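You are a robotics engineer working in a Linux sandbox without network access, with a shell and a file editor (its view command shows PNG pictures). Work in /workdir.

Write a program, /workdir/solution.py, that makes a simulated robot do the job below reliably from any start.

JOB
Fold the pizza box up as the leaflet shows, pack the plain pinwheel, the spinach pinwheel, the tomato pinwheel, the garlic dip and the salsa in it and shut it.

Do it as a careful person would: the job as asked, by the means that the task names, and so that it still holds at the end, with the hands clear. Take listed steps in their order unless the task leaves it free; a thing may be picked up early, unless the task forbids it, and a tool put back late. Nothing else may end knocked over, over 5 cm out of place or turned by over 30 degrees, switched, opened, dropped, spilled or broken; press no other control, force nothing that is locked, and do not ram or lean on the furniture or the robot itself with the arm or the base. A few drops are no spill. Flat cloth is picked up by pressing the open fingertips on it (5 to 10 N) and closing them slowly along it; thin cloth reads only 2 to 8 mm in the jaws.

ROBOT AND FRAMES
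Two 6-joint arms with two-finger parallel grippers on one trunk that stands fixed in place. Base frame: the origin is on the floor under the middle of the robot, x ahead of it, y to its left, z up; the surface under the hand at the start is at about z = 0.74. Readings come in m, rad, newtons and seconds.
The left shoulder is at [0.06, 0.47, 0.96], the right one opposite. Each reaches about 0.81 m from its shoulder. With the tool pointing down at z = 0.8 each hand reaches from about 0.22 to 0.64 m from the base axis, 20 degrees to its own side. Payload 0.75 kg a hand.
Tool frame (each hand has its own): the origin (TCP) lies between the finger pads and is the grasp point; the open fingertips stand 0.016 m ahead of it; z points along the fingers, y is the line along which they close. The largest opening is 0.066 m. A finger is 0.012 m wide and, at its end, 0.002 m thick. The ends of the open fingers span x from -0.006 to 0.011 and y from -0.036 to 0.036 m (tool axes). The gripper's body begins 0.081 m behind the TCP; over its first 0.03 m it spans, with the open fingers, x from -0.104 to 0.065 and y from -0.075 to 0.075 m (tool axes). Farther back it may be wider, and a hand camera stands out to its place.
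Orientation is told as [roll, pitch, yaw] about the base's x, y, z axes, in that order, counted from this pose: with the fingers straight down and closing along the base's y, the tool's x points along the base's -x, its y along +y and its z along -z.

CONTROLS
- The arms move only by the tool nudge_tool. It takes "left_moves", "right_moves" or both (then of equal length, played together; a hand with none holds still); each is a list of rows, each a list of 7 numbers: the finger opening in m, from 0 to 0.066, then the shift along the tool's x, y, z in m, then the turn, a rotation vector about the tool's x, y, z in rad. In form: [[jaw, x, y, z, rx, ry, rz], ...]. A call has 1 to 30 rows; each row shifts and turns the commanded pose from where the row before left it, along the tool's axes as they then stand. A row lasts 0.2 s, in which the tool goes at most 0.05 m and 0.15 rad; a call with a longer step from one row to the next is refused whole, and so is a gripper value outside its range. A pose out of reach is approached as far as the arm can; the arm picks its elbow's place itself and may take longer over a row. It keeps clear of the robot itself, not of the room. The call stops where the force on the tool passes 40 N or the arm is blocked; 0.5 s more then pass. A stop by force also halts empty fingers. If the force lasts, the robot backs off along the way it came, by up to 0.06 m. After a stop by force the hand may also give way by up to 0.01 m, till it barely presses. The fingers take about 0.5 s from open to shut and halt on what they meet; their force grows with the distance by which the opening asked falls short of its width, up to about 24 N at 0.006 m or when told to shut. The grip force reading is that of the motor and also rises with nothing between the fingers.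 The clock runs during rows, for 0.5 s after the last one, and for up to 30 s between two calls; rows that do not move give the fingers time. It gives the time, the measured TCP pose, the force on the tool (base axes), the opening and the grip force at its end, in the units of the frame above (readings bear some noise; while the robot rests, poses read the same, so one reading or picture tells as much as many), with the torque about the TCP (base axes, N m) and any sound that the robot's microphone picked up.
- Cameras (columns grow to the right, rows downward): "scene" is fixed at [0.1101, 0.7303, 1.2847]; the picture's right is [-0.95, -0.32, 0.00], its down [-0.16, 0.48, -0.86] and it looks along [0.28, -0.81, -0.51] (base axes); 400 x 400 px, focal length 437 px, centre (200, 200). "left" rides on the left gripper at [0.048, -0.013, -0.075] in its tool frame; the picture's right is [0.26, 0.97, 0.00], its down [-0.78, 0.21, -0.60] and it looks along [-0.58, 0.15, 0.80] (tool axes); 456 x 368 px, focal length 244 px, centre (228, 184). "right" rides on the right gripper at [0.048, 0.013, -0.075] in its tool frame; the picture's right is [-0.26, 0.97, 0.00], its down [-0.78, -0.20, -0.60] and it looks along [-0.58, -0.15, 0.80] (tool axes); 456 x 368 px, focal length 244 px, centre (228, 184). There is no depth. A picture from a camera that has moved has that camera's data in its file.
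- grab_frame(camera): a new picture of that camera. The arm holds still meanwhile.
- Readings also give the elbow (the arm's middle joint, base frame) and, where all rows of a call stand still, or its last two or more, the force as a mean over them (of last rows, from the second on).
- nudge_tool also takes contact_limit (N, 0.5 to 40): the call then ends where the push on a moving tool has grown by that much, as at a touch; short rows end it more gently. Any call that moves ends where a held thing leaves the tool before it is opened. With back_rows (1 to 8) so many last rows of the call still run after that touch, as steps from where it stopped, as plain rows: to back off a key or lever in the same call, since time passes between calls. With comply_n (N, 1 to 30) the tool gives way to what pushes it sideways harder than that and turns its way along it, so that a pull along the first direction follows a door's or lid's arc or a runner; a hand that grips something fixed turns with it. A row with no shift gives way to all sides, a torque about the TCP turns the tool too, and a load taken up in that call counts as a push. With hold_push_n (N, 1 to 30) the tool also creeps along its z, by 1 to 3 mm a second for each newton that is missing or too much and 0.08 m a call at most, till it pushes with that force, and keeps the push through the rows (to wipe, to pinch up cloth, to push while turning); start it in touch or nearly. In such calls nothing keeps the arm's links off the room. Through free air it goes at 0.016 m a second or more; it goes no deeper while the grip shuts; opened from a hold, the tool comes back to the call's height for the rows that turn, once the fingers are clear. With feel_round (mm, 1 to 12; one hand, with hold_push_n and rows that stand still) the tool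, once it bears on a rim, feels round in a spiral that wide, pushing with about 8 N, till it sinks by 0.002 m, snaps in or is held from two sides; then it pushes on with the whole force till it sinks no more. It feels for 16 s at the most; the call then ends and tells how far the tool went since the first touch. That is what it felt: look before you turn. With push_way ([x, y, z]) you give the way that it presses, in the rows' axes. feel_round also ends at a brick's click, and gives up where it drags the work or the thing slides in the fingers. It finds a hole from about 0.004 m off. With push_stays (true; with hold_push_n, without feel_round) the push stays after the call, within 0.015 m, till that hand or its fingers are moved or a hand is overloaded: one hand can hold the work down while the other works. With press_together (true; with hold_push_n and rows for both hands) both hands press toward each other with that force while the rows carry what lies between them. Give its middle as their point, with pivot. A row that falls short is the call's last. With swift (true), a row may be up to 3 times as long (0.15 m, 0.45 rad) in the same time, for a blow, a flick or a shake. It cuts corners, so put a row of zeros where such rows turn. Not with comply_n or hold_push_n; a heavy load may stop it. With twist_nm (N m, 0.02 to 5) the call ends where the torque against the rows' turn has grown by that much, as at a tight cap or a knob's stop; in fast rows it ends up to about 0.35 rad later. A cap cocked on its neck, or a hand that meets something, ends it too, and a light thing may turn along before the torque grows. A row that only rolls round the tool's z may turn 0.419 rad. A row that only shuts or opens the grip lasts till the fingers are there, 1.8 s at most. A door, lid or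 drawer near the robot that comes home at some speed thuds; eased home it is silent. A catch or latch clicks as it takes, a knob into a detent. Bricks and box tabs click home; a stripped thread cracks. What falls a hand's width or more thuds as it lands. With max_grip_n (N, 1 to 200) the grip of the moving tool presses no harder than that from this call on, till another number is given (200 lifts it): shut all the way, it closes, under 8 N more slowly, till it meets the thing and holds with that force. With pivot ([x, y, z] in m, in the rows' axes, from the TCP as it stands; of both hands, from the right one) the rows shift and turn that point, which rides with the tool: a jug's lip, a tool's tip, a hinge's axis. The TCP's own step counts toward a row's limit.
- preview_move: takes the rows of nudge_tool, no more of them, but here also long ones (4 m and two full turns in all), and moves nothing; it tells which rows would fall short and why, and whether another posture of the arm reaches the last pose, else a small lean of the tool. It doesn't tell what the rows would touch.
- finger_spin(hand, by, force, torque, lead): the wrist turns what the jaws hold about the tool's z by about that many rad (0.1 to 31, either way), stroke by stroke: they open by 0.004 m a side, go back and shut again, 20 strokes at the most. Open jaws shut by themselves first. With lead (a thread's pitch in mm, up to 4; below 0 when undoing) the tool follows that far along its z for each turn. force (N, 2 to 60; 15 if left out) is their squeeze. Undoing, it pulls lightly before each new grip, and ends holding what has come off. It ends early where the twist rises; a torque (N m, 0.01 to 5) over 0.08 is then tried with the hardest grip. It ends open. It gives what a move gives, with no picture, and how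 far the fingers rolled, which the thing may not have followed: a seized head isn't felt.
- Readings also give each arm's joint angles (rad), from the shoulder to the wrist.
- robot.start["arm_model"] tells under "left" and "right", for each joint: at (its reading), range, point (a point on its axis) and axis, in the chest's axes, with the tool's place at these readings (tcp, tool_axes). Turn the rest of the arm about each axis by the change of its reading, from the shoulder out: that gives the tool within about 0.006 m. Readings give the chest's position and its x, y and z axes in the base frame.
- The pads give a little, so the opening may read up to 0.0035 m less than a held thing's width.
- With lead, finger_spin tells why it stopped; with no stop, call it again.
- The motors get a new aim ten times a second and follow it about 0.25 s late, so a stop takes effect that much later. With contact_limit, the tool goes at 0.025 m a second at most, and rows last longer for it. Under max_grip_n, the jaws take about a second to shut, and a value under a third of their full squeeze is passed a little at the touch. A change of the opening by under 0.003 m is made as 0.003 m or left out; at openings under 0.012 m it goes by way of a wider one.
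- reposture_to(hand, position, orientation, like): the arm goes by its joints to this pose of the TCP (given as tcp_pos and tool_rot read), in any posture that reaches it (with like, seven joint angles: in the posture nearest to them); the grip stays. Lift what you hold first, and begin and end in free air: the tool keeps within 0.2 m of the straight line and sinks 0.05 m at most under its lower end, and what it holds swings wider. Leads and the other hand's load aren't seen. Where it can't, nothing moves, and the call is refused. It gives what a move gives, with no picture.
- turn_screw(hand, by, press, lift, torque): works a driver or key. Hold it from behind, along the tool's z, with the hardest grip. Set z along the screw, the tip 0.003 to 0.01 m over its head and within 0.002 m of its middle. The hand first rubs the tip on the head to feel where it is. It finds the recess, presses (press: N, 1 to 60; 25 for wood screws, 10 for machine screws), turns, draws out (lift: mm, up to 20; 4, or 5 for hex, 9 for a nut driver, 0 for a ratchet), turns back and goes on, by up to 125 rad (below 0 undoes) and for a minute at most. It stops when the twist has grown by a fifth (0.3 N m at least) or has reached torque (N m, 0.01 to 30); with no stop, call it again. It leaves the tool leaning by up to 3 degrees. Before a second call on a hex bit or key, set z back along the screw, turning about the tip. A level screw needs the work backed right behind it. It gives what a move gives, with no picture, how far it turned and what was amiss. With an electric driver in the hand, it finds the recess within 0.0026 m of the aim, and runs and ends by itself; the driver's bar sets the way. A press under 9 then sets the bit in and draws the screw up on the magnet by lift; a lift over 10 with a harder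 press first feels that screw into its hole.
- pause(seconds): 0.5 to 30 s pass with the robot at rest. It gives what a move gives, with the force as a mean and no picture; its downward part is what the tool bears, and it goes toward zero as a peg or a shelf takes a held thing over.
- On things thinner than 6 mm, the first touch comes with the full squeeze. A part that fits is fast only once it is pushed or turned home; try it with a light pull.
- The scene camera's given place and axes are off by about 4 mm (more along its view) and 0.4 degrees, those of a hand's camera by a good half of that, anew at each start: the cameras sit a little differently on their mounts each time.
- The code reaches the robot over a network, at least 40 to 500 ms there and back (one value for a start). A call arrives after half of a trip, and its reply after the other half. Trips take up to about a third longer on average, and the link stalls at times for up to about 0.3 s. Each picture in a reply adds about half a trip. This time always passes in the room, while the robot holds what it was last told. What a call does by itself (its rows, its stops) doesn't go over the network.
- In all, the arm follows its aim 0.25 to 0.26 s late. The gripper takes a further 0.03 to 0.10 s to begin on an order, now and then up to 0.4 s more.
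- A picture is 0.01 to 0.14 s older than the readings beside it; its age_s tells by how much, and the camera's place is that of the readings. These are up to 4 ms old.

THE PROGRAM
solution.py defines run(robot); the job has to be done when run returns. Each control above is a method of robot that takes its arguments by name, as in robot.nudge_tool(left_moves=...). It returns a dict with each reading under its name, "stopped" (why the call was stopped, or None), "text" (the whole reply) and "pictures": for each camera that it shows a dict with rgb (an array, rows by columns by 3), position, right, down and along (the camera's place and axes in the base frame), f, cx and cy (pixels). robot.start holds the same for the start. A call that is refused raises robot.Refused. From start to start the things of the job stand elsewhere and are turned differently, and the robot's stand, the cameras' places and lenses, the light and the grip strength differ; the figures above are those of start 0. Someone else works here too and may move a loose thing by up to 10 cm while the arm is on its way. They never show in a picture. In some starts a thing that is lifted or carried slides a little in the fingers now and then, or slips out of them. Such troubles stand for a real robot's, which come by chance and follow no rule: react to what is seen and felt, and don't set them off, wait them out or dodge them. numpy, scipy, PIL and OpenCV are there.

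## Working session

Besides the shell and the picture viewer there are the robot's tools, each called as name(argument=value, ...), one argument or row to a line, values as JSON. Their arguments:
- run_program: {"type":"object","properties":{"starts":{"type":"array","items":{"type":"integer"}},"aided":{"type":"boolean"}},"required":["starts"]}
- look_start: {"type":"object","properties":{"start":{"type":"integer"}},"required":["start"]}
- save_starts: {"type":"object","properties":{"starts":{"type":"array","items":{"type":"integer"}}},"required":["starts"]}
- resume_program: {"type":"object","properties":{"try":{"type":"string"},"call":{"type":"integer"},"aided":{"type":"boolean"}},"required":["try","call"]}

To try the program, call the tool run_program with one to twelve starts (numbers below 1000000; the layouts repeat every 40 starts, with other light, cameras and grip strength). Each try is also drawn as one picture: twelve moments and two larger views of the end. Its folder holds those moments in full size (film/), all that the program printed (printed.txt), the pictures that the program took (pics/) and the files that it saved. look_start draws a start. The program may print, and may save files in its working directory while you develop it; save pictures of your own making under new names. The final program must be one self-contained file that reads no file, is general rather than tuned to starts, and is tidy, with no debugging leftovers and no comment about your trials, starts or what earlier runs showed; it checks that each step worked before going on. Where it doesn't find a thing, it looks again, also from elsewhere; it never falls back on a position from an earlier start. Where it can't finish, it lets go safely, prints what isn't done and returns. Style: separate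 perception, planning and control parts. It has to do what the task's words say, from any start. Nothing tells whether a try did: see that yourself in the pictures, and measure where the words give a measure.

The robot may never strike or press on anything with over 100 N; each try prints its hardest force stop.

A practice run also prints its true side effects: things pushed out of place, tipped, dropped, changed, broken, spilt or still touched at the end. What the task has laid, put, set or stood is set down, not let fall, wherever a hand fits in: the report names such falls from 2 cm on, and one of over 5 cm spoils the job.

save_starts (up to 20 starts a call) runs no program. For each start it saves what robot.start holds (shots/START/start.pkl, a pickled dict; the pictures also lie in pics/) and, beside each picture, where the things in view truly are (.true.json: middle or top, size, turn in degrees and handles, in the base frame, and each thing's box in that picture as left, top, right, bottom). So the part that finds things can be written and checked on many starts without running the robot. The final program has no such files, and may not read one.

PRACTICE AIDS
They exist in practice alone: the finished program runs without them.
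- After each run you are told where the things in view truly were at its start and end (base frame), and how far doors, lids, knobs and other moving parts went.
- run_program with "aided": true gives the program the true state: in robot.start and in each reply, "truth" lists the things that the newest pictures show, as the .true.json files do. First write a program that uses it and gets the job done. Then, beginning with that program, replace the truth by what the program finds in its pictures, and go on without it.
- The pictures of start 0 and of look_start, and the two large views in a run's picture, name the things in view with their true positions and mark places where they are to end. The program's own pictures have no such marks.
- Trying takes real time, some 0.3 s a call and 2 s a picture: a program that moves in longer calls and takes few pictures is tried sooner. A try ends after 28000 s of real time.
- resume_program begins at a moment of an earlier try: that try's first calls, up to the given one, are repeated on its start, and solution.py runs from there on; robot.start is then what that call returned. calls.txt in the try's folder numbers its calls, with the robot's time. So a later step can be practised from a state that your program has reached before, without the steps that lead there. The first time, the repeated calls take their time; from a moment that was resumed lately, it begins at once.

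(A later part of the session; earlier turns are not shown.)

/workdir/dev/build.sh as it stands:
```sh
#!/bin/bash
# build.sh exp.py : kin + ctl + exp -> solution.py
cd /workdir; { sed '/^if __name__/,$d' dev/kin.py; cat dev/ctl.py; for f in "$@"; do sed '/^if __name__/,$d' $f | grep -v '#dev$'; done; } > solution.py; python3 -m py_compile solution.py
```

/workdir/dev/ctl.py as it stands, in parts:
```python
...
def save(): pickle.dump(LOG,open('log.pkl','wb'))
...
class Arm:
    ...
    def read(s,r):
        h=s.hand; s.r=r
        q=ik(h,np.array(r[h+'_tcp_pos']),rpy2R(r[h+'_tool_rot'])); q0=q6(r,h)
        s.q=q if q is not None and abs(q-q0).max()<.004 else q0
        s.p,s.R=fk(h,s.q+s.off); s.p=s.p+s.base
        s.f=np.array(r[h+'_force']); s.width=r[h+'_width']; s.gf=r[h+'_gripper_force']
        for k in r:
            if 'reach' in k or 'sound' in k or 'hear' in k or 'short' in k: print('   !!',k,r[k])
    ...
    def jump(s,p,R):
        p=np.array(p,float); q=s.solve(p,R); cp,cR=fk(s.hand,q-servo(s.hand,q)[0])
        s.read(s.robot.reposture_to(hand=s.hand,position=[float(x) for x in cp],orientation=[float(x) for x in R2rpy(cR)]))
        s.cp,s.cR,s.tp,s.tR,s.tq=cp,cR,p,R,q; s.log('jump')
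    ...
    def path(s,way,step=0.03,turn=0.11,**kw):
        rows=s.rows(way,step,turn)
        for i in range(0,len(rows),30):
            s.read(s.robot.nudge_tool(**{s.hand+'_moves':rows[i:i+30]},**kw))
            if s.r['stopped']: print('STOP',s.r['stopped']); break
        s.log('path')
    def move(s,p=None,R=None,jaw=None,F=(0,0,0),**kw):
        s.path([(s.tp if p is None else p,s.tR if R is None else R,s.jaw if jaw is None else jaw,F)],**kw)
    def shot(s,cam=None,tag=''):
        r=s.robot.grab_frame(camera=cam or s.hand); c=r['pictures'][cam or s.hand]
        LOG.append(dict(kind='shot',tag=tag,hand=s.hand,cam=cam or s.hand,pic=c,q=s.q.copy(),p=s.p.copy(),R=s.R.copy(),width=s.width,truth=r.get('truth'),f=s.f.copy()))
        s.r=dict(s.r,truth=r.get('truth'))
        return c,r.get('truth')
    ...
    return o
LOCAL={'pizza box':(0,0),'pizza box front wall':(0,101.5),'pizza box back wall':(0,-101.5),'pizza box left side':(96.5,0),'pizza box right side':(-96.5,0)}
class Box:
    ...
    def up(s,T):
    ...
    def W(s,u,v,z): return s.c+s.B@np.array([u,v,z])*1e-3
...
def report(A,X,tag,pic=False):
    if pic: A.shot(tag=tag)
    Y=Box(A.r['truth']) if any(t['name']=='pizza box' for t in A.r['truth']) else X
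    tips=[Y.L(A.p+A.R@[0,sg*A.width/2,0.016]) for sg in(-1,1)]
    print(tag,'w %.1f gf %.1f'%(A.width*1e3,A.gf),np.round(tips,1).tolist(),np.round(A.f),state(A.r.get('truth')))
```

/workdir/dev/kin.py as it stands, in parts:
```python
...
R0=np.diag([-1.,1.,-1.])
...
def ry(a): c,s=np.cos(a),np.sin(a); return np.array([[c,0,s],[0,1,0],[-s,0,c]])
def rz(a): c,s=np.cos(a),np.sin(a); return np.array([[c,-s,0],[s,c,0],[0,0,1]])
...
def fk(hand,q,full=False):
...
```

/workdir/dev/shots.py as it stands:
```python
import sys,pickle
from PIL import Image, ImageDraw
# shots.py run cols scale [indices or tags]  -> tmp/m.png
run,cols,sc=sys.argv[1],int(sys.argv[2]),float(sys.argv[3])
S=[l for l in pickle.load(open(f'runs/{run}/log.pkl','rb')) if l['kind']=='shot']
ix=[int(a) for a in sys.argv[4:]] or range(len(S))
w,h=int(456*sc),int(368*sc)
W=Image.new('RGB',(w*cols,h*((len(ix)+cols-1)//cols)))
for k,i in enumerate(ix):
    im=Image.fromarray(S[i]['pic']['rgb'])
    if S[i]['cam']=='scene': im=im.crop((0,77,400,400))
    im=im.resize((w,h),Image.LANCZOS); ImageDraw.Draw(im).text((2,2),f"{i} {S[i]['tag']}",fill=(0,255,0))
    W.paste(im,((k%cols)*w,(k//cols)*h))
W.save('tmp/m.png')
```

View /workdir/tmp/m.png

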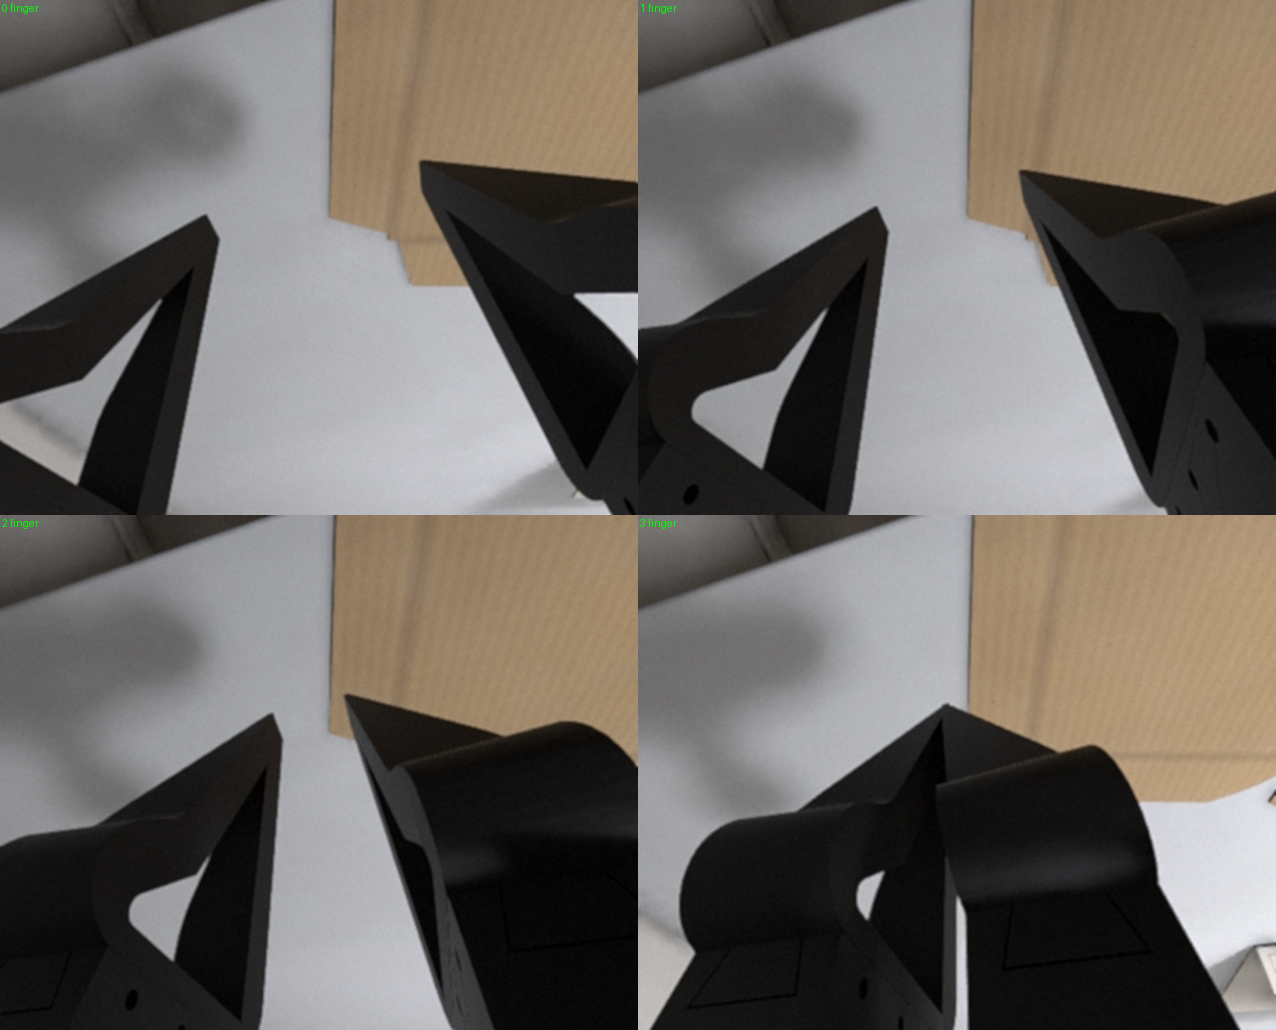

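```bash
cd /workdir && cat > dev/e6.py <<'E'
def run(robot):
    A=Arm(robot,'right',9); Lf=Arm(robot,'left'); X=Box(robot.start['truth'])
    Lf.jump([0.25,0.7,1.05],R0)
    rep=lambda t,p=False: report(A,X,t,p)
    def lift(name,pt,out,reach,P,g,steps,flip=1,l0=-1.8,hold=0):
        print('trial',name,P,g,l0); X.up(A.r['truth']); F=(0,0,-P); w0=min(.066,(reach+3.5)*1e-3)
        def pose(z,lean,w):
            R=X.B@rz(np.radians(out))@ry(-np.radians(lean))@rz(flip*np.pi/2)@R0
            return X.W(*pt,z)-R@[0,flip*w/2,0.016],R
        A.move(jaw=w0); A.jump(*pose(60,l0,w0)); A.shot()
        A.path([(*pose(15,l0,w0),w0),(*pose(8,l0,w0),w0),(*pose(2.7,l0,w0),w0),(*pose(2.7,l0,w0),w0,(0,0,-P/2)),(*pose(2.7,l0,w0),w0,F)],step=.02); rep('press')
        A.move(*pose(2.7,l0,w0-.005),jaw=0,F=F,max_grip_n=g); rep('close')
        w=A.width
        for a in steps:
            A.move(*pose(2.7,a,w),F=F,turn=.05); rep('lean')
            if A.width<w-.012: break
        A.move(*pose(6,a,A.width),jaw=A.width+.003); rep('off')
        A.move(*pose(70,20,.066),jaw=.066); A.move(*pose(70,-3,.066)); rep('up')
        return max([t['now'] for t in A.r['truth'] if t['name']=='pizza box left side'])
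    try:
        for P,g,l0 in [(24,7,-3.2),(24,12,-3.2),(24,20,-3.2),(24,12,-4)]:
            if lift('side',(90,-20),0,55.5,P,g,(3,8,13,18,25,35),l0=l0)>3: break
        A.shot('scene')
    finally: save()
E
dev/build.sh dev/e6.py
```

```text
(no output)
```

run_program(
  starts=[9],
  aided=true,
)

```text
start 9: the program ran to its end; ended at 54 s after 44 calls; force stops 0; side effects: none; picture: runs/013_start9/film.png
truly, at the start (base frame, m): pizza box middle [0.393, -0.234, 0.741], turned 164.0 degrees; plain pinwheel middle [0.582, 0.172, 0.754], turned -85.0 degrees; pizza box inside top [0.393, -0.235, 0.743], turned 164.0 degrees; spinach pinwheel middle [0.497, 0.165, 0.754], turned -15.0 degrees; tomato pinwheel middle [0.413, 0.157, 0.754], turned 55.0 degrees; garlic dip middle [0.549, 0.087, 0.754], turned 95.0 degrees; salsa middle [0.46, 0.079, 0.754], turned 95.0 degrees; black serving tray middle [0.501, 0.124, 0.746], turned 95.0 degrees; pizza box right front ear middle [0.311, -0.079, 0.741], turned to -0.0 degrees (shut 90.0, open 0.0); pizza box inner wall middle [0.442, -0.059, 0.741], turned to 0.0 degrees (shut 90.0, open 0.0); pizza box right side middle [0.277, -0.201, 0.741], turned to 0.0 degrees (shut 90.0, open 0.0); pizza box wall top middle [0.435, -0.085, 0.741], turned to -0.0 degrees (shut 90.0, open 0.0); pizza box front wall middle [0.427, -0.112, 0.741], turned to -0.0 degrees (shut 90.0, open 0.0); small orange t-shirt middle [0.472, 0.368, 0.772], its own corners (two of the hem, then the upper outer ends) [[0.551, 0.373, 0.741], [0.479, 0.365, 0.741], [0.423, 0.467, 0.741], [0.527, 0.291, 0.741]], the middle of its top edge [0.388, 0.391, 0.745], 20% lying open; pizza box right back ear middle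 [0.243, -0.323, 0.741], turned to 0.0 degrees (shut 90.0, open 0.0); pizza box back wall middle [0.36, -0.355, 0.741], turned to -0.0 degrees (shut 90.0, open 0.0)
truly, at the end (base frame, m): pizza box middle [0.371, -0.222, 0.742], turned 159.0 degrees; plain pinwheel middle [0.582, 0.172, 0.754], turned -85.0 degrees; pizza box inside top [0.37, -0.223, 0.743], turned 159.0 degrees; spinach pinwheel middle [0.497, 0.165, 0.754], turned -15.0 degrees; tomato pinwheel middle [0.413, 0.157, 0.754], turned 55.0 degrees; garlic dip middle [0.549, 0.087, 0.754], turned 95.0 degrees; salsa middle [0.46, 0.079, 0.754], turned 95.0 degrees; pizza box left side middle [0.484, -0.266, 0.742], turned to 0.0 degrees (shut 90.0, open 0.0); pizza box left back ear middle [0.438, -0.383, 0.742], turned to 0.2 degrees (shut 90.0, open 0.0); pizza box left front ear middle [0.53, -0.147, 0.742], turned to 0.1 degrees (shut 90.0, open 0.0); pizza box back wall middle [0.325, -0.339, 0.742], turned to -0.0 degrees (shut 90.0, open 0.0); pizza box front wall middle [0.417, -0.104, 0.742], turned to 0.0 degrees (shut 90.0, open 0.0); pizza box wall top middle [0.427, -0.078, 0.742], turned to -0.0 degrees (shut 90.0, open 0.0); pizza box left lid wing middle [0.384, -0.496, 0.742], turned to 0.0 degrees (shut 90.0, open 0.0); pizza box inner wall middle [0.437, -0.052, 0.742], turned to -0.0 degrees (shut 90.0, open 0.0); pizza box right side middle [0.258, -0.178, 0.742], turned to 0.0 degrees (shut 90.0, open 0.0)
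truly, parts that move: pizza box right front ear turns from 90 (shut) to 0 (open) degrees: -0 at the start, -0 to -0 on the way, -0 at the end; pizza box inner wall turns from 90 (shut) to 0 (open) degrees: 0 at the start, 0 to 0 on the way, -0 at the end; pizza box right side turns from 90 (shut) to 0 (open) degrees: 0 at the start, 0 to 0 on the way, 0 at the end; pizza box wall top turns from 90 (shut) to 0 (open) degrees: -0 at the start, -0 to -0 on the way, -0 at the end; pizza box front wall turns from 90 (shut) to 0 (open) degrees: -0 at the start, -0 to 0.1 on the way, 0 at the end; pizza box right back ear turns from 90 (shut) to 0 (open) degrees: 0 at the start, 0 to 0 on the way, 0 at the end; pizza box back wall turns from 90 (shut) to 0 (open) degrees: -0 at the start, -0 to -0 on the way, -0 at the end; pizza box left front ear turns from 90 (shut) to 0 (open) degrees: -0 at the start, -0 to 0.1 on the way, 0.1 at the end
 box[0.39, -0.231, 0.741] -18 tilt0 
off w 22.2 gf 0.0 [[114.7, -16.5, 11.4], [93.1, -17.2, 6.4]] [ 8.  5. -4.] box[0.39, -0.231, 0.741] -18 tilt0 
up w 66.0 gf 0.1 [[161.3, -18.1, 66.2], [95.4, -20.2, 69.3]] [-11.  -4.   1.] box[0.39, -0.231, 0.741] -18 tilt0 
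trial side 24 12 -3.2
press w 59.5 gf 0.0 [[150.3, -23.3, 0.4], [90.9, -23.0, 3.4]] [-4. -0. 31.] box[0.39, -0.231, 0.741] -18 tilt0 
close w 48.0 gf 10.1 [[143.9, -23.6, 0.6], [95.9, -23.4, 2.7]] [ 5. -0. 16.] box[0.39, -0.231, 0.741] -18 tilt0 
lean w 46.5 gf 9.6 [[143.7, -23.6, 5.2], [97.3, -23.3, 2.8]] [11.  0. 14.] box[0.388, -0.229, 0.741] -18 tilt0 LS=5.0 
lean w 46.2 gf 9.9 [[143.8, -23.9, 8.7], [98.0, -23.5, 3.0]] [10. -0. 15.] box[0.386, -0.228, 0.741] -19 tilt0 LS=9.0 
lean w 45.0 gf 0.1 [[141.6, -24.4, 11.5], [97.5, -23.5, 2.8]] [ 8.  1. 12.] box[0.385, -0.227, 0.741] -19 tilt0 LS=5.3 
lean w 27.0 gf 0.1 [[123.4, -21.0, 9.6], [97.4, -20.2, 2.5]] [ 7.  2. 14.] box[0.385, -0.227, 0.741] -19 tilt0 
off w 30.2 gf 0.0 [[125.7, -19.5, 15.7], [97.1, -20.3, 6.2]] [ 8.  4. -6.] box[0.383, -0.226, 0.742] -19 tilt0 
up w 65.8 gf 0.0 [[164.2, -19.1, 67.9], [98.5, -20.9, 71.1]] [-11.  -2.   1.] box[0.383, -0.226, 0.742] -19 tilt0 
trial side 24 20 -3.2
press w 57.8 gf 0.0 [[150.8, -21.9, -0.0], [93.1, -22.0, 2.7]] [-0.  1. 33.] box[0.383, -0.226, 0.742] -19 tilt0 
close w 46.0 gf 19.2 [[143.7, -22.0, 0.5], [97.8, -21.9, 2.3]] [11.  1. 14.] box[0.384, -0.227, 0.741] -19 tilt0 
lean w 13.8 gf 1.8 [[116.7, -21.9, 2.8], [102.9, -21.9, 2.3]] [ 0. -1. 19.] box[0.381, -0.225, 0.742] -20 tilt0 
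off w 16.5 gf 0.0 [[109.3, -16.2, 8.7], [92.8, -16.5, 7.8]] [ 9.  3. -4.] box[0.379, -0.225, 0.742] -20 tilt0 
up w 66.0 gf 0.0 [[159.9, -18.9, 67.2], [94.0, -19.8, 70.3]] [-10.  -3.   1.] box[0.379, -0.225, 0.742] -20 tilt0 
trial side 24 12 -4
press w 58.7 gf 0.1 [[151.7, -21.8, 0.2], [93.1, -21.7, 3.7]] [-4. -0. 33.] box[0.379, -0.225, 0.742] -20 tilt0 
close w 45.7 gf 3.4 [[145.2, -22.2, 0.4], [99.5, -22.2, 2.5]] [10.  3. 15.] box[0.38, -0.225, 0.741] -20 tilt0 
lean w 42.0 gf 8.9 [[143.7, -22.2, 5.0], [101.7, -22.2, 2.9]] [ 7. -0. 12.] box[0.374, -0.223, 0.741] -21 tilt0 LS=4.6 
lean w 25.0 gf 0.0 [[128.5, -22.8, 5.2], [103.7, -22.5, 2.5]] [ 4. -0. 17.] box[0.373, -0.222, 0.741] -21 tilt0 
off w 28.0 gf 0.2 [[124.2, -16.1, 10.4], [96.5, -16.9, 6.5]] [ 7.  2. -5.] box[0.371, -0.222, 0.742] -21 tilt0 
up w 66.0 gf 0.0 [[165.1, -17.8, 65.8], [99.2, -19.4, 69.0]] [-10.  -4.   2.] box[0.371, -0.222, 0.742] -21 tilt0
```

```bash
cd /workdir && head -12 runs/013_start9/printed.txt
```

```text
trial side 24 7 -3.2
press w 57.8 gf 0.0 [[148.4, -19.4, 0.6], [90.7, -19.4, 3.4]] [-2.  1. 32.] box[0.393, -0.234, 0.741] -16 tilt0 
close w 49.3 gf 8.6 [[143.8, -20.0, 0.8], [94.6, -20.1, 2.9]] [ 5.  2. 14.] box[0.394, -0.234, 0.741] -16 tilt0 
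lean w 48.0 gf 5.2 [[143.7, -20.7, 5.2], [95.8, -20.4, 2.8]] [13.  3. 13.] box[0.391, -0.233, 0.741] -16 tilt0 LS=5.2 
lean w 47.8 gf 4.3 [[143.3, -20.1, 8.8], [95.9, -19.8, 2.9]] [12.  2. 14.] box[0.389, -0.232, 0.741] -17 tilt0 LS=9.2 
lean w 19.2 gf 0.2 [[114.9, -20.4, 6.4], [96.0, -20.4, 2.9]] [-1. -1. 19.] box[0.39, -0.231, 0.741] -18 tilt0 
off w 22.2 gf 0.0 [[114.7, -16.5, 11.4], [93.1, -17.2, 6.4]] [ 8.  5. -4.] box[0.39, -0.231, 0.741] -18 tilt0 
up w 66.0 gf 0.1 [[161.3, -18.1, 66.2], [95.4, -20.2, 69.3]] [-11.  -4.   1.] box[0.39, -0.231, 0.741] -18 tilt0 
trial side 24 12 -3.2
press w 59.5 gf 0.0 [[150.3, -23.3, 0.4], [90.9, -23.0, 3.4]] [-4. -0. 31.] box[0.39, -0.231, 0.741] -18 tilt0 
close w 48.0 gf 10.1 [[143.9, -23.6, 0.6], [95.9, -23.4, 2.7]] [ 5. -0. 16.] box[0.39, -0.231, 0.741] -18 tilt0 
lean w 46.5 gf 9.6 [[143.7, -23.6, 5.2], [97.3, -23.3, 2.8]] [11.  0. 14.] box[0.388, -0.229, 0.741] -18 tilt0 LS=5.0 
```

```bash
cd /workdir && cat > dev/e7.py <<'E'
def run(robot):
    A=Arm(robot,'right',9); Lf=Arm(robot,'left'); X=Box(robot.start['truth'])
    Lf.jump([0.25,0.7,1.05],R0)
    rep=lambda t,p=False: report(A,X,t,p)
    def friction(uv,P):
        R=X.B@R0
        A.move(X.W(*uv,40),R,jaw=.06); A.path([(X.W(*uv,24),R,.06),(X.W(*uv,18),R,.06),(X.W(*uv,18),R,.06,(0,0,-P/2)),(X.W(*uv,18),R,.06,(0,0,-P))]); rep('press')
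        for w in (.052,.044,.036):
            A.move(jaw=w,F=(0,0,-P)); rep(' close %g'%w)
        A.move(X.W(*uv,40))
    try:
        A.jump(X.W(0,0,80),X.B@R0); A.shot()
        for w in (.06,.052,.044): A.move(jaw=w); rep('air')
        for P in (12,24): friction((0,0),P)
        pt,out,flip=(-120,93),90,-1
        def pose(z,lean,w):
            R=X.B@rz(np.radians(out))@ry(-np.radians(lean))@rz(flip*np.pi/2)@R0
            return X.W(*pt,z)-R@[0,flip*w/2,0.016],R
        F=(0,0,-22); l0=-1.6; w0=.066
        X.up(A.r['truth'])
        A.move(jaw=w0); A.jump(*pose(60,l0,w0)); A.shot()
        A.path([(*pose(15,l0,w0),w0),(*pose(8,l0,w0),w0),(*pose(2.7,l0,w0),w0),(*pose(2.7,l0,w0),w0,F)],step=.02); rep('press')
        A.move(*pose(2.7,l0,w0-.004),jaw=0,F=F,max_grip_n=5); rep('close')
        for a in (10,20,30,40,48):
            A.move(*pose(2.7,a,A.width),F=F,turn=.05); rep('lean')
        A.shot(tag='leaned')
        A.move(*pose(2.7,48,w0),jaw=w0,F=F); rep('open')
        A.path([(*pose(2.7,a,w0),w0,F) for a in (30,15,0)]); rep('back',1)
        A.move(*pose(2.7,0,.055),jaw=0,F=F); rep('close')
        for a in (10,20,30,40):
            A.move(*pose(2.7,a,A.width),F=F,turn=.05); rep('lean')
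        A.shot(tag='leaned');A.shot('scene')
    finally: save()
E
dev/build.sh dev/e7.py
```

```text
(no output)
```

run_program(
  starts=[9],
  aided=true,
)

```text
start 9: the program ran to its end; ended at 45 s after 39 calls; force stops 0; side effects: pizza box right side is still touched; pizza box right front ear is still touched; picture: runs/014_start9/film.png
truly, at the start (base frame, m): pizza box middle [0.393, -0.234, 0.741], turned 164.0 degrees; plain pinwheel middle [0.582, 0.172, 0.754], turned -85.0 degrees; pizza box inside top [0.393, -0.235, 0.743], turned 164.0 degrees; spinach pinwheel middle [0.497, 0.165, 0.754], turned -15.0 degrees; tomato pinwheel middle [0.413, 0.157, 0.754], turned 55.0 degrees; garlic dip middle [0.549, 0.087, 0.754], turned 95.0 degrees; salsa middle [0.46, 0.079, 0.754], turned 95.0 degrees; black serving tray middle [0.501, 0.124, 0.746], turned 95.0 degrees; pizza box right front ear middle [0.311, -0.079, 0.741], turned to -0.0 degrees (shut 90.0, open 0.0); pizza box inner wall middle [0.442, -0.059, 0.741], turned to 0.0 degrees (shut 90.0, open 0.0); pizza box right side middle [0.277, -0.201, 0.741], turned to 0.0 degrees (shut 90.0, open 0.0); pizza box wall top middle [0.435, -0.085, 0.741], turned to -0.0 degrees (shut 90.0, open 0.0); pizza box front wall middle [0.427, -0.112, 0.741], turned to -0.0 degrees (shut 90.0, open 0.0); small orange t-shirt middle [0.472, 0.368, 0.772], its own corners (two of the hem, then the upper outer ends) [[0.551, 0.373, 0.741], [0.479, 0.365, 0.741], [0.423, 0.467, 0.741], [0.527, 0.291, 0.741]], the middle of its top edge [0.388, 0.391, 0.745], 20% lying open; pizza box right back ear middle [0.243, -0.323, 0.741], turned to 0.0 degrees (shut 90.0, open 0.0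); pizza box back wall middle [0.36, -0.355, 0.741], turned to -0.0 degrees (shut 90.0, open 0.0)
truly, at the end (base frame, m): pizza box middle [0.391, -0.241, 0.742], turned 167.0 degrees; plain pinwheel middle [0.582, 0.172, 0.754], turned -85.0 degrees; pizza box inside top [0.391, -0.242, 0.743], turned 167.0 degrees; spinach pinwheel middle [0.497, 0.165, 0.754], turned -15.0 degrees; tomato pinwheel middle [0.413, 0.157, 0.754], turned 55.0 degrees; garlic dip middle [0.549, 0.087, 0.754], turned 95.0 degrees; salsa middle [0.46, 0.079, 0.754], turned 95.0 degrees; pizza box right front ear middle [0.293, -0.126, 0.769], turned to 106.8 degrees (shut 90.0, open 0.0); pizza box right side middle [0.273, -0.214, 0.741], turned to -0.1 degrees (shut 90.0, open 0.0); pizza box front wall middle [0.419, -0.118, 0.742], turned to 0.0 degrees (shut 90.0, open 0.0); pizza box wall top middle [0.425, -0.09, 0.742], turned to -0.0 degrees (shut 90.0, open 0.0); pizza box inner wall middle [0.431, -0.064, 0.742], turned to -0.0 degrees (shut 90.0, open 0.0); pizza box right back ear middle [0.245, -0.336, 0.742], turned to 0.1 degrees (shut 90.0, open 0.0); pizza box left front ear middle [0.537, -0.143, 0.742], turned to 0.1 degrees (shut 90.0, open 0.0); pizza box back wall middle [0.363, -0.364, 0.742], turned to -0.1 degrees (shut 90.0, open 0.0); pizza box left side middle [0.509, -0.268, 0.742], turned to 0.1 degrees (shut 90.0, open 0.0)
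truly, parts that move: pizza box right front ear turns from 90 (shut) to 0 (open) degrees: -0 at the start, -0 to 106.8 on the way, 106.8 at the end; pizza box inner wall turns from 90 (shut) to 0 (open) degrees: 0 at the start, 0 to 0 on the way, -0 at the end; pizza box right side turns from 90 (shut) to 0 (open) degrees: 0 at the start, -0.1 to 0.1 on the way, -0.1 at the end; pizza box wall top turns from 90 (shut) to 0 (open) degrees: -0 at the start, -0 to -0 on the way, -0 at the end; pizza box front wall turns from 90 (shut) to 0 (open) degrees: -0 at the start, -0 to 0.1 on the way, 0 at the end; pizza box right back ear turns from 90 (shut) to 0 (open) degrees: 0 at the start, 0 to 0.1 on the way, 0.1 at the end; pizza box back wall turns from 90 (shut) to 0 (open) degrees: -0 at the start, -0.2 to 0.1 on the way, -0.1 at the end; pizza box left front ear turns from 90 (shut) to 0 (open) degrees: -0 at the start, -0 to 0.1 on the way, 0.1 at the end
-1.5, -23.6, 1.4], [-1.0, 28.9, 1.8]] [ 0.  2. 16.] box[0.393, -0.235, 0.741] -16 tilt0 
 close 0.044 w 45.2 gf 3.0 [[-1.4, -19.7, 1.6], [-1.1, 25.5, 1.9]] [-1.  0. 15.] box[0.393, -0.235, 0.741] -16 tilt0 
 close 0.036 w 37.2 gf 2.8 [[-1.8, -14.7, 1.6], [-1.5, 22.5, 1.9]] [-1.  0. 16.] box[0.393, -0.236, 0.741] -16 tilt0 
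press w 59.5 gf 0.0 [[-1.0, -26.8, 1.9], [-0.6, 32.7, 1.9]] [-1. -1. 27.] box[0.392, -0.237, 0.741] -15 tilt0 
 close 0.052 w 53.5 gf 6.5 [[-0.7, -20.7, 1.6], [-0.2, 32.8, 2.0]] [ 2.  3. 24.] box[0.391, -0.238, 0.741] -15 tilt0 
 close 0.044 w 45.7 gf 4.4 [[-0.8, -16.2, 1.8], [-0.5, 29.5, 2.2]] [-0.  1. 23.] box[0.391, -0.238, 0.741] -15 tilt0 
 close 0.036 w 37.0 gf 3.8 [[-1.1, -11.7, 1.5], [-0.8, 25.3, 1.7]] [-0.  1. 23.] box[0.391, -0.238, 0.741] -15 tilt0 
press w 65.8 gf 0.1 [[-119.6, 90.2, 0.4], [-119.2, 155.9, -1.8]] [ 1.  0. 25.] box[0.389, -0.24, 0.742] -15 tilt0 
close w 65.5 gf 6.6 [[-119.8, 90.2, 0.4], [-119.6, 155.7, -1.2]] [ 5. 10.  9.] box[0.389, -0.24, 0.742] -15 tilt0 
lean w 65.0 gf 5.3 [[-119.9, 90.0, 0.9], [-119.6, 154.2, 11.3]] [ 5. 10. 10.] box[0.39, -0.24, 0.742] -15 tilt0 RFE=12.7 
lean w 64.5 gf 3.7 [[-119.4, 90.0, 0.9], [-119.3, 151.1, 21.4]] [ 5.  9. 11.] box[0.391, -0.24, 0.742] -13 tilt0 RFE=23.0 
lean w 63.0 gf 3.2 [[-119.1, 90.2, 1.1], [-119.9, 145.3, 31.5]] [ 4.  5. 12.] box[0.393, -0.239, 0.742] -13 tilt0 RFE=34.2 
lean w 62.0 gf 3.3 [[-118.5, 89.2, 1.6], [-120.4, 138.2, 39.5]] [-2.  2. 27.] box[0.393, -0.238, 0.742] -13 tilt0 RFE=43.6 
lean w 61.0 gf 5.0 [[-118.8, 89.6, 1.3], [-120.6, 132.4, 44.7]] [ 2.  4. 30.] box[0.393, -0.238, 0.742] -13 tilt0 RFE=51.2 
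open w 63.5 gf 0.1 [[-119.0, 90.0, 1.2], [-120.1, 134.8, 46.2]] [-1.  1. 14.] box[0.391, -0.24, 0.742] -14 tilt0 RFE=22.2 
back w 66.0 gf 0.1 [[-117.6, 91.2, 0.5], [-115.2, 157.2, -0.2]] [-4. -7. 25.] box[0.391, -0.241, 0.742] -14 tilt0 RFE=22.2 
close w 58.5 gf 3.5 [[-117.8, 91.3, 0.6], [-116.0, 149.8, 0.3]] [ 3.  6. 13.] box[0.391, -0.24, 0.742] -14 tilt0 RFE=22.3 
lean w 55.3 gf 3.6 [[-117.7, 93.0, 0.8], [-116.4, 147.6, 9.5]] [5. 8. 9.] box[0.391, -0.241, 0.742] -14 tilt0 RFE=33.6 
lean w 52.0 gf 4.0 [[-117.4, 95.1, 1.0], [-117.0, 144.4, 17.7]] [ 6.  9. 11.] box[0.391, -0.242, 0.742] -13 tilt0 RFE=44.7 
lean w 48.8 gf 9.6 [[-117.4, 95.5, 1.7], [-118.0, 138.3, 25.3]] [ 3.  4. 11.] box[0.391, -0.242, 0.742] -13 tilt0 RFE=58.1 
lean w 15.5 gf 4.2 [[-117.1, 93.5, 1.1], [-117.2, 106.0, 10.2]] [-3. -5. 23.] box[0.391, -0.241, 0.742] -13 tilt0 RFE=106.6
```

```bash
cd /workdir && head -c -1800 runs/014_start9/printed.txt
```

```text
air w 60.0 gf 0.0 [[1.7, -25.3, 69.8], [1.8, 34.7, 70.8]] [1. 2. 3.] box[0.393, -0.234, 0.741] -16 tilt0 
air w 52.0 gf 0.1 [[1.1, -22.0, 69.5], [1.2, 30.0, 70.2]] [2. 2. 2.] box[0.393, -0.234, 0.741] -16 tilt0 
air w 44.0 gf 0.0 [[1.0, -18.2, 69.5], [1.0, 25.8, 70.1]] [1. 0. 1.] box[0.393, -0.234, 0.741] -16 tilt0 
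press w 60.0 gf 0.0 [[-1.1, -29.9, 1.7], [-0.9, 30.1, 1.8]] [ 0.  1. 17.] box[0.393, -0.234, 0.741] -16 tilt0 
 close 0.052 w 52.5 gf 1.2 [[-1.5, -23.6, 1.4], [-1.0, 28.9, 1.8]] [ 0.  2. 16.] box[0.393, -0.235, 0.741] -16 tilt0 
 close 0.044 w 45.2 gf 3.0 [[-1.4, -19.7, 1.6], [-1.1, 25.5, 1.9]] [-1.  0. 15.] box[0.393, -0.235, 0.741] -16 tilt0 
 close 0.036 w 37.2 gf 2.8 [[-1.8, -14.7, 1.6], [-1.5, 22.5, 1.9]] [-1.  0. 16.] box[0.393, -0.236, 0.741] -16 tilt0 
press w 59.5 gf 0.0 [[-1.0, -26.8, 1.9], [-0.6, 32.7, 1.9]] [-1. -1. 27.] box[0.392, -0.237, 0.741] -15 tilt0 
 close 0.052 w 53.5 gf 6.5 [[-0.7, -20.7, 1.6], [-0.2, 32.8, 2.0]] [ 2.  3. 24.] box[0.391, -0.238, 0.741] -15 tilt0 
 close 0.044 w 45.7 gf 4.4 [[-0.8, -16.2, 1.8], [-0.5, 29.5, 2.2]] [-0.  1. 23.] box[0.391, -0.238, 0.741] -15 tilt0 
 close 0.036 w 37.0 gf 3.8 [
```

```bash
cd /workdir && cat runs/014_start9/calls.txt | tail -8 | cut -c1-200; python3 dev/shots.py 014_start9 3 1.0
```

```text
32 36.9 s grab_frame
33 38.2 s nudge_tool
34 39.6 s nudge_tool
35 41.0 s nudge_tool
36 42.4 s nudge_tool
37 44.9 s nudge_tool
38 44.9 s grab_frame
39 45.0 s grab_frame
```

View /workdir/tmp/m.png

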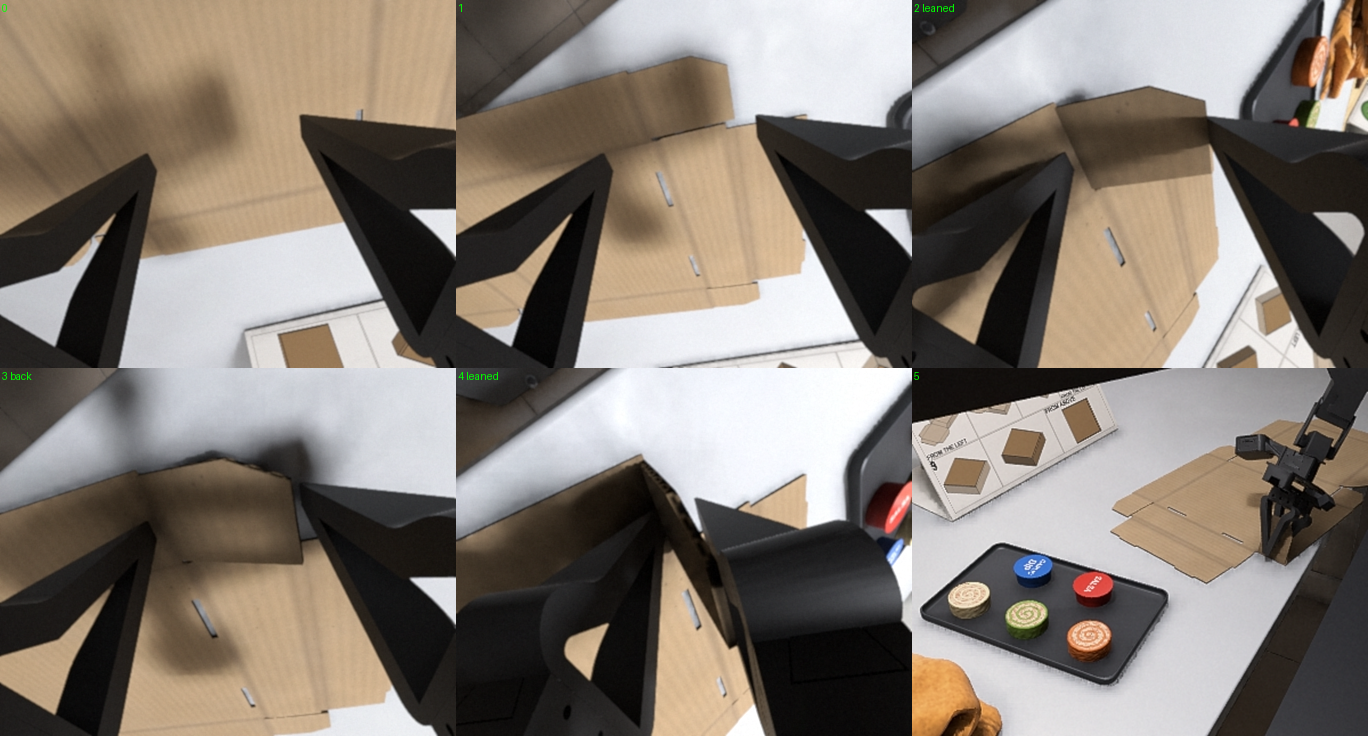

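```bash
cd /workdir && cat > dev/e7.py <<'E'
def run(robot):
    A=Arm(robot,'right',9); Lf=Arm(robot,'left'); X=Box(robot.start['truth'])
    Lf.jump([0.25,0.7,1.05],R0)
    rep=lambda t,p=False: report(A,X,t,p)
    try:
        pt,out,flip=(-120,93),90,-1
        def pose(z,lean,w):
            R=X.B@rz(np.radians(out))@ry(-np.radians(lean))@rz(flip*np.pi/2)@R0
            return X.W(*pt,z)-R@[0,flip*w/2,0.016],R
        F=(0,0,-22); l0=-1.6; w0=.066
        A.move(jaw=w0); A.jump(*pose(60,l0,w0)); A.shot()
        A.path([(*pose(15,l0,w0),w0),(*pose(8,l0,w0),w0),(*pose(2.7,l0,w0),w0),(*pose(2.7,l0,w0),w0,F)],step=.02)
        A.move(*pose(2.7,l0,w0-.004),jaw=0,F=F,max_grip_n=5)
        for a in (20,35,48):
            A.move(*pose(2.7,a,A.width),F=F,turn=.05)
        rep('lean')
        A.move(*pose(2.7,48,w0),jaw=w0,F=F); rep('open')
        A.path([(*pose(2.7,a,w0),w0,F) for a in (30,15,0)])
        A.move(*pose(2.7,0,.055),jaw=0,F=F)
        A.move(*pose(2.7,20,A.width),F=F,turn=.05); rep('lean')
        A.move(*pose(2.7,20,A.width),F=F,turn=.05,max_grip_n=12); rep('grip')
        F=(0,0,-12)
        for a,hold in ((0,0),(20,0),(20,10),(20,0),(35,0),(45,0)):
            A.path([(*pose(2.7,a,w),w,F) for w in np.linspace(A.width,.004,6)]); rep('bend')
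            if hold: A.read(robot.pause(seconds=hold))
            A.path([(*pose(2.7,a+(0-a)*k,.004+k*.056),.004+k*.056,F) for k in np.linspace(0,1,6)]); rep('open')
        A.read(robot.pause(seconds=10)); rep('wait')
        A.shot(tag='leaned');A.shot('scene')
    finally: save()
E
dev/build.sh dev/e7.py
```

```text
(no output)
```

run_program(
  starts=[9],
  aided=true,
)

```text
start 9: the program ran to its end; ended at 74 s after 30 calls; force stops 0; side effects: pizza box right front ear is still touched; picture: runs/015_start9/film.png
truly, at the start (base frame, m): pizza box middle [0.393, -0.234, 0.741], turned 164.0 degrees; plain pinwheel middle [0.582, 0.172, 0.754], turned -85.0 degrees; pizza box inside top [0.393, -0.235, 0.743], turned 164.0 degrees; spinach pinwheel middle [0.497, 0.165, 0.754], turned -15.0 degrees; tomato pinwheel middle [0.413, 0.157, 0.754], turned 55.0 degrees; garlic dip middle [0.549, 0.087, 0.754], turned 95.0 degrees; salsa middle [0.46, 0.079, 0.754], turned 95.0 degrees; black serving tray middle [0.501, 0.124, 0.746], turned 95.0 degrees; pizza box right front ear middle [0.311, -0.079, 0.741], turned to -0.0 degrees (shut 90.0, open 0.0); pizza box inner wall middle [0.442, -0.059, 0.741], turned to 0.0 degrees (shut 90.0, open 0.0); pizza box right side middle [0.277, -0.201, 0.741], turned to 0.0 degrees (shut 90.0, open 0.0); pizza box wall top middle [0.435, -0.085, 0.741], turned to -0.0 degrees (shut 90.0, open 0.0); pizza box front wall middle [0.427, -0.112, 0.741], turned to -0.0 degrees (shut 90.0, open 0.0); small orange t-shirt middle [0.472, 0.368, 0.772], its own corners (two of the hem, then the upper outer ends) [[0.551, 0.373, 0.741], [0.479, 0.365, 0.741], [0.423, 0.467, 0.741], [0.527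, 0.291, 0.741]], the middle of its top edge [0.388, 0.391, 0.745], 20% lying open; pizza box right back ear middle [0.243, -0.323, 0.741], turned to 0.0 degrees (shut 90.0, open 0.0); pizza box back wall middle [0.36, -0.355, 0.741], turned to -0.0 degrees (shut 90.0, open 0.0)
truly, at the end (base frame, m): pizza box middle [0.387, -0.25, 0.742], turned 165.0 degrees; plain pinwheel middle [0.582, 0.172, 0.754], turned -85.0 degrees; spinach pinwheel middle [0.497, 0.165, 0.754], turned -15.0 degrees; tomato pinwheel middle [0.413, 0.157, 0.754], turned 55.0 degrees; garlic dip middle [0.549, 0.087, 0.754], turned 95.0 degrees; salsa middle [0.46, 0.079, 0.754], turned 95.0 degrees; pizza box right front ear middle [0.303, -0.096, 0.741], turned to 0.0 degrees (shut 90.0, open 0.0); pizza box front wall middle [0.419, -0.127, 0.742], turned to 0.0 degrees (shut 90.0, open 0.0); pizza box wall top middle [0.426, -0.1, 0.742], turned to -0.0 degrees (shut 90.0, open 0.0); pizza box inner wall middle [0.433, -0.074, 0.742], turned to -0.0 degrees (shut 90.0, open 0.0); pizza box right side middle [0.27, -0.219, 0.742], turned to -0.0 degrees (shut 90.0, open 0.0); pizza box left front ear middle [0.537, -0.157, 0.742], turned to 0.0 degrees (shut 90.0, open 0.0); pizza box right back ear middle [0.238, -0.341, 0.742], turned to -0.0 degrees (shut 90.0, open 0.0); pizza box left side middle [0.505, -0.28, 0.742], turned to -0.0 degrees (shut 90.0, open 0.0); black serving tray middle [0.501, 0.124, 0.746], turned 95.0 degrees; pizza box back wall middle [0.355, -0.372, 0.742], turned to -0.0 degrees (shut 90.0, open 0.0)
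truly, parts that move: pizza box right front ear turns from 90 (shut) to 0 (open) degrees: -0 at the start, -0 to 48.2 on the way, 0 at the end; pizza box inner wall turns from 90 (shut) to 0 (open) degrees: 0 at the start, 0 to 0 on the way, -0 at the end; pizza box right side turns from 90 (shut) to 0 (open) degrees: 0 at the start, -0.1 to 0 on the way, -0 at the end; pizza box wall top turns from 90 (shut) to 0 (open) degrees: -0 at the start, -0 to -0 on the way, -0 at the end; pizza box front wall turns from 90 (shut) to 0 (open) degrees: -0 at the start, -0 to 0.1 on the way, 0 at the end; pizza box right back ear turns from 90 (shut) to 0 (open) degrees: 0 at the start, 0 to 0 on the way, -0 at the end; pizza box back wall turns from 90 (shut) to 0 (open) degrees: -0 at the start, -0.2 to -0 on the way, -0 at the end; pizza box left front ear turns from 90 (shut) to 0 (open) degrees: -0 at the start, -0 to -0 on the way, 0 at the end
lean w 56.8 gf 3.6 [[-119.5, 95.1, 2.1], [-121.2, 134.8, 42.7]] [ 2.  6. 28.] box[0.396, -0.235, 0.742] -13 tilt0 RFE=48.2 
open w 63.3 gf 0.0 [[-119.5, 95.5, 1.1], [-120.3, 139.9, 46.2]] [-1.  3. 13.] box[0.394, -0.237, 0.742] -14 tilt0 RFE=19.2 
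lean w 54.0 gf 3.4 [[-117.8, 96.8, 1.5], [-117.1, 147.9, 18.8]] [ 5.  7. 13.] box[0.394, -0.238, 0.742] -13 tilt0 RFE=36.6 
grip w 54.0 gf 13.3 [[-117.9, 96.8, 1.4], [-117.2, 148.0, 18.7]] [ 4.  8. 12.] box[0.394, -0.238, 0.742] -13 tilt0 RFE=36.6 
bend w 49.8 gf 7.1 [[-118.0, 101.0, 2.4], [-117.2, 150.8, 2.8]] [4. 9. 2.] box[0.384, -0.259, 0.742] -14 tilt0 RFE=20.8 
open w 61.5 gf 3.9 [[-117.6, 102.9, 0.5], [-116.7, 164.4, -1.1]] [ -7. -13.  17.] box[0.388, -0.252, 0.742] -15 tilt0 
bend w 21.0 gf 0.1 [[-117.5, 103.7, 1.1], [-117.5, 123.4, 8.2]] [1. 3. 8.] box[0.387, -0.253, 0.742] -15 tilt0 
open w 60.7 gf 4.6 [[-117.3, 103.5, 0.5], [-116.6, 164.2, -1.1]] [ -6. -12.  18.] box[0.387, -0.253, 0.742] -16 tilt0 
bend w 22.5 gf 0.1 [[-117.2, 103.5, 1.2], [-117.4, 124.7, 8.8]] [2. 3. 8.] box[0.387, -0.253, 0.742] -15 tilt0 
open w 61.2 gf 3.7 [[-117.7, 106.4, 0.6], [-116.7, 167.5, -0.9]] [ -6. -13.  18.] box[0.387, -0.255, 0.742] -15 tilt0 
bend w 26.2 gf 0.2 [[-117.8, 105.6, 1.3], [-117.8, 130.3, 10.1]] [1. 3. 8.] box[0.386, -0.257, 0.742] -15 tilt0 
open w 60.7 gf 3.8 [[-117.6, 106.2, 0.5], [-116.6, 166.8, -0.9]] [ -8. -12.  18.] box[0.388, -0.253, 0.742] -15 tilt0 
bend w 25.0 gf 0.0 [[-116.1, 105.2, 1.4], [-116.5, 125.6, 15.9]] [ 1.  5. 17.] box[0.389, -0.249, 0.742] -15 tilt0 
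open w 61.0 gf 2.4 [[-116.2, 105.6, 0.5], [-114.9, 166.5, -0.5]] [ -4. -11.  16.] box[0.388, -0.251, 0.742] -15 tilt0 
bend w 25.0 gf 0.1 [[-114.3, 104.3, 1.3], [-114.5, 121.9, 19.0]] [ 0. -1. 26.] box[0.388, -0.248, 0.742] -15 tilt0 
open w 61.0 gf 1.8 [[-113.5, 105.3, 0.8], [-111.9, 166.2, 0.2]] [-3. -9. 15.] box[0.387, -0.25, 0.742] -15 tilt0 
wait w 61.0 gf 2.7 [[-113.5, 105.6, 0.8], [-112.1, 166.6, -0.1]] [-2. -7. 13.] box[0.387, -0.25, 0.742] -15 tilt0
```

```bash
cd /workdir
cat > dev/two.py <<'E'
def toward(hand,p,lean,roll=0):
    """tool leaning by `lean` deg with its body toward the shoulder, jaws level"""
    d=p-np.array([.06,.47*(1 if hand=='left' else -1),0]); az=np.arctan2(d[1],d[0])
    return rz(az)@ry(-np.radians(lean))@rz(np.radians(roll))@R0
def hold(Lf,p,lean,P=22,w=.066):
    R=toward(Lf.hand,p,lean); tip=R@[0,0,.016]
    Lf.move(jaw=w); Lf.jump(p-tip+[0,0,.07],R)
    Lf.move(p-tip+[0,0,-.03],contact_limit=9,step=.01)
    Lf.cp,Lf.cR=fk(Lf.hand,Lf.q); Lf.tp,Lf.tR,Lf.tq=Lf.p,Lf.R,Lf.q
    print('touch',np.round(Lf.p+tip,4),Lf.f,Lf.r['stopped'])
    Lf.move(F=(0,0,-P/2)); Lf.move(F=(0,0,-P)); print('hold',np.round(Lf.p+tip,4),Lf.f)
E
cat > dev/e7.py <<'E'
def run(robot):
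    A=Arm(robot,'right',9); Lf=Arm(robot,'left'); X=Box(robot.start['truth'])
    rep=lambda t,p=False: report(A,X,t,p)
    try:
        hold(Lf,X.W(45,120,3),45)
        pt,out,flip=(-120,93),90,-1
        def pose(z,lean,w):
            R=X.B@rz(np.radians(out))@ry(-np.radians(lean))@rz(flip*np.pi/2)@R0
            return X.W(*pt,z)-R@[0,flip*w/2,0.016],R
        F=(0,0,-22); l0=-1.6; w0=.066
        A.move(jaw=w0); A.jump(*pose(60,l0,w0)); A.shot(); X.up(A.r['truth'])
        A.path([(*pose(15,l0,w0),w0),(*pose(8,l0,w0),w0),(*pose(2.7,l0,w0),w0),(*pose(2.7,l0,w0),w0,F)],step=.02)
        A.move(*pose(2.7,l0,w0-.004),jaw=0,F=F,max_grip_n=5)
        for a in (20,35,48):
            A.move(*pose(2.7,a,A.width),F=F,turn=.05)
        rep('lean')
        A.move(*pose(2.7,48,w0),jaw=w0,F=F); rep('open')
        A.move(*pose(15,48,w0))
        # push with the inner face of the outer finger, tool leaning outward
        def arc(phi,lean,r=42):
            phi=np.radians(phi); R=X.B@rz(np.radians(out))@ry(-np.radians(lean))@rz(flip*np.pi/2)@R0
            return X.W(-120,98.5+r*np.cos(phi)+1.3*np.sin(phi),1.3+r*np.sin(phi)-1.3*np.cos(phi))-R@[0,0,0.016],R,0
        A.move(X.W(-120,130,90),pose(0,0,0)[1],jaw=0); X.up(A.r['truth'])
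        A.path([arc(35,-25,85),arc(8,-25,70),arc(8,-25,50)]+[arc(a,-25) for a in range(20,61,10)]); rep('push')
        A.move(*arc(25,-25,45)); rep('back')
        for top,wait in ((80,0),(80,10),(80,0),(100,0),(120,0),(120,20),(135,0)):
            A.path([arc(a,max(-25,a-90)) for a in range(top-50,top+1,10)]); rep('push')
            if wait: A.read(robot.pause(seconds=wait))
            A.path([arc(a,max(-25,a-90)) for a in range(top,top-61,-10)]); rep('back')
        A.read(robot.pause(seconds=10)); rep('wait')
        A.shot(tag='leaned');A.shot('scene')
    finally: save()
E
dev/build.sh dev/two.py dev/e7.py
```

```text
(no output)
```

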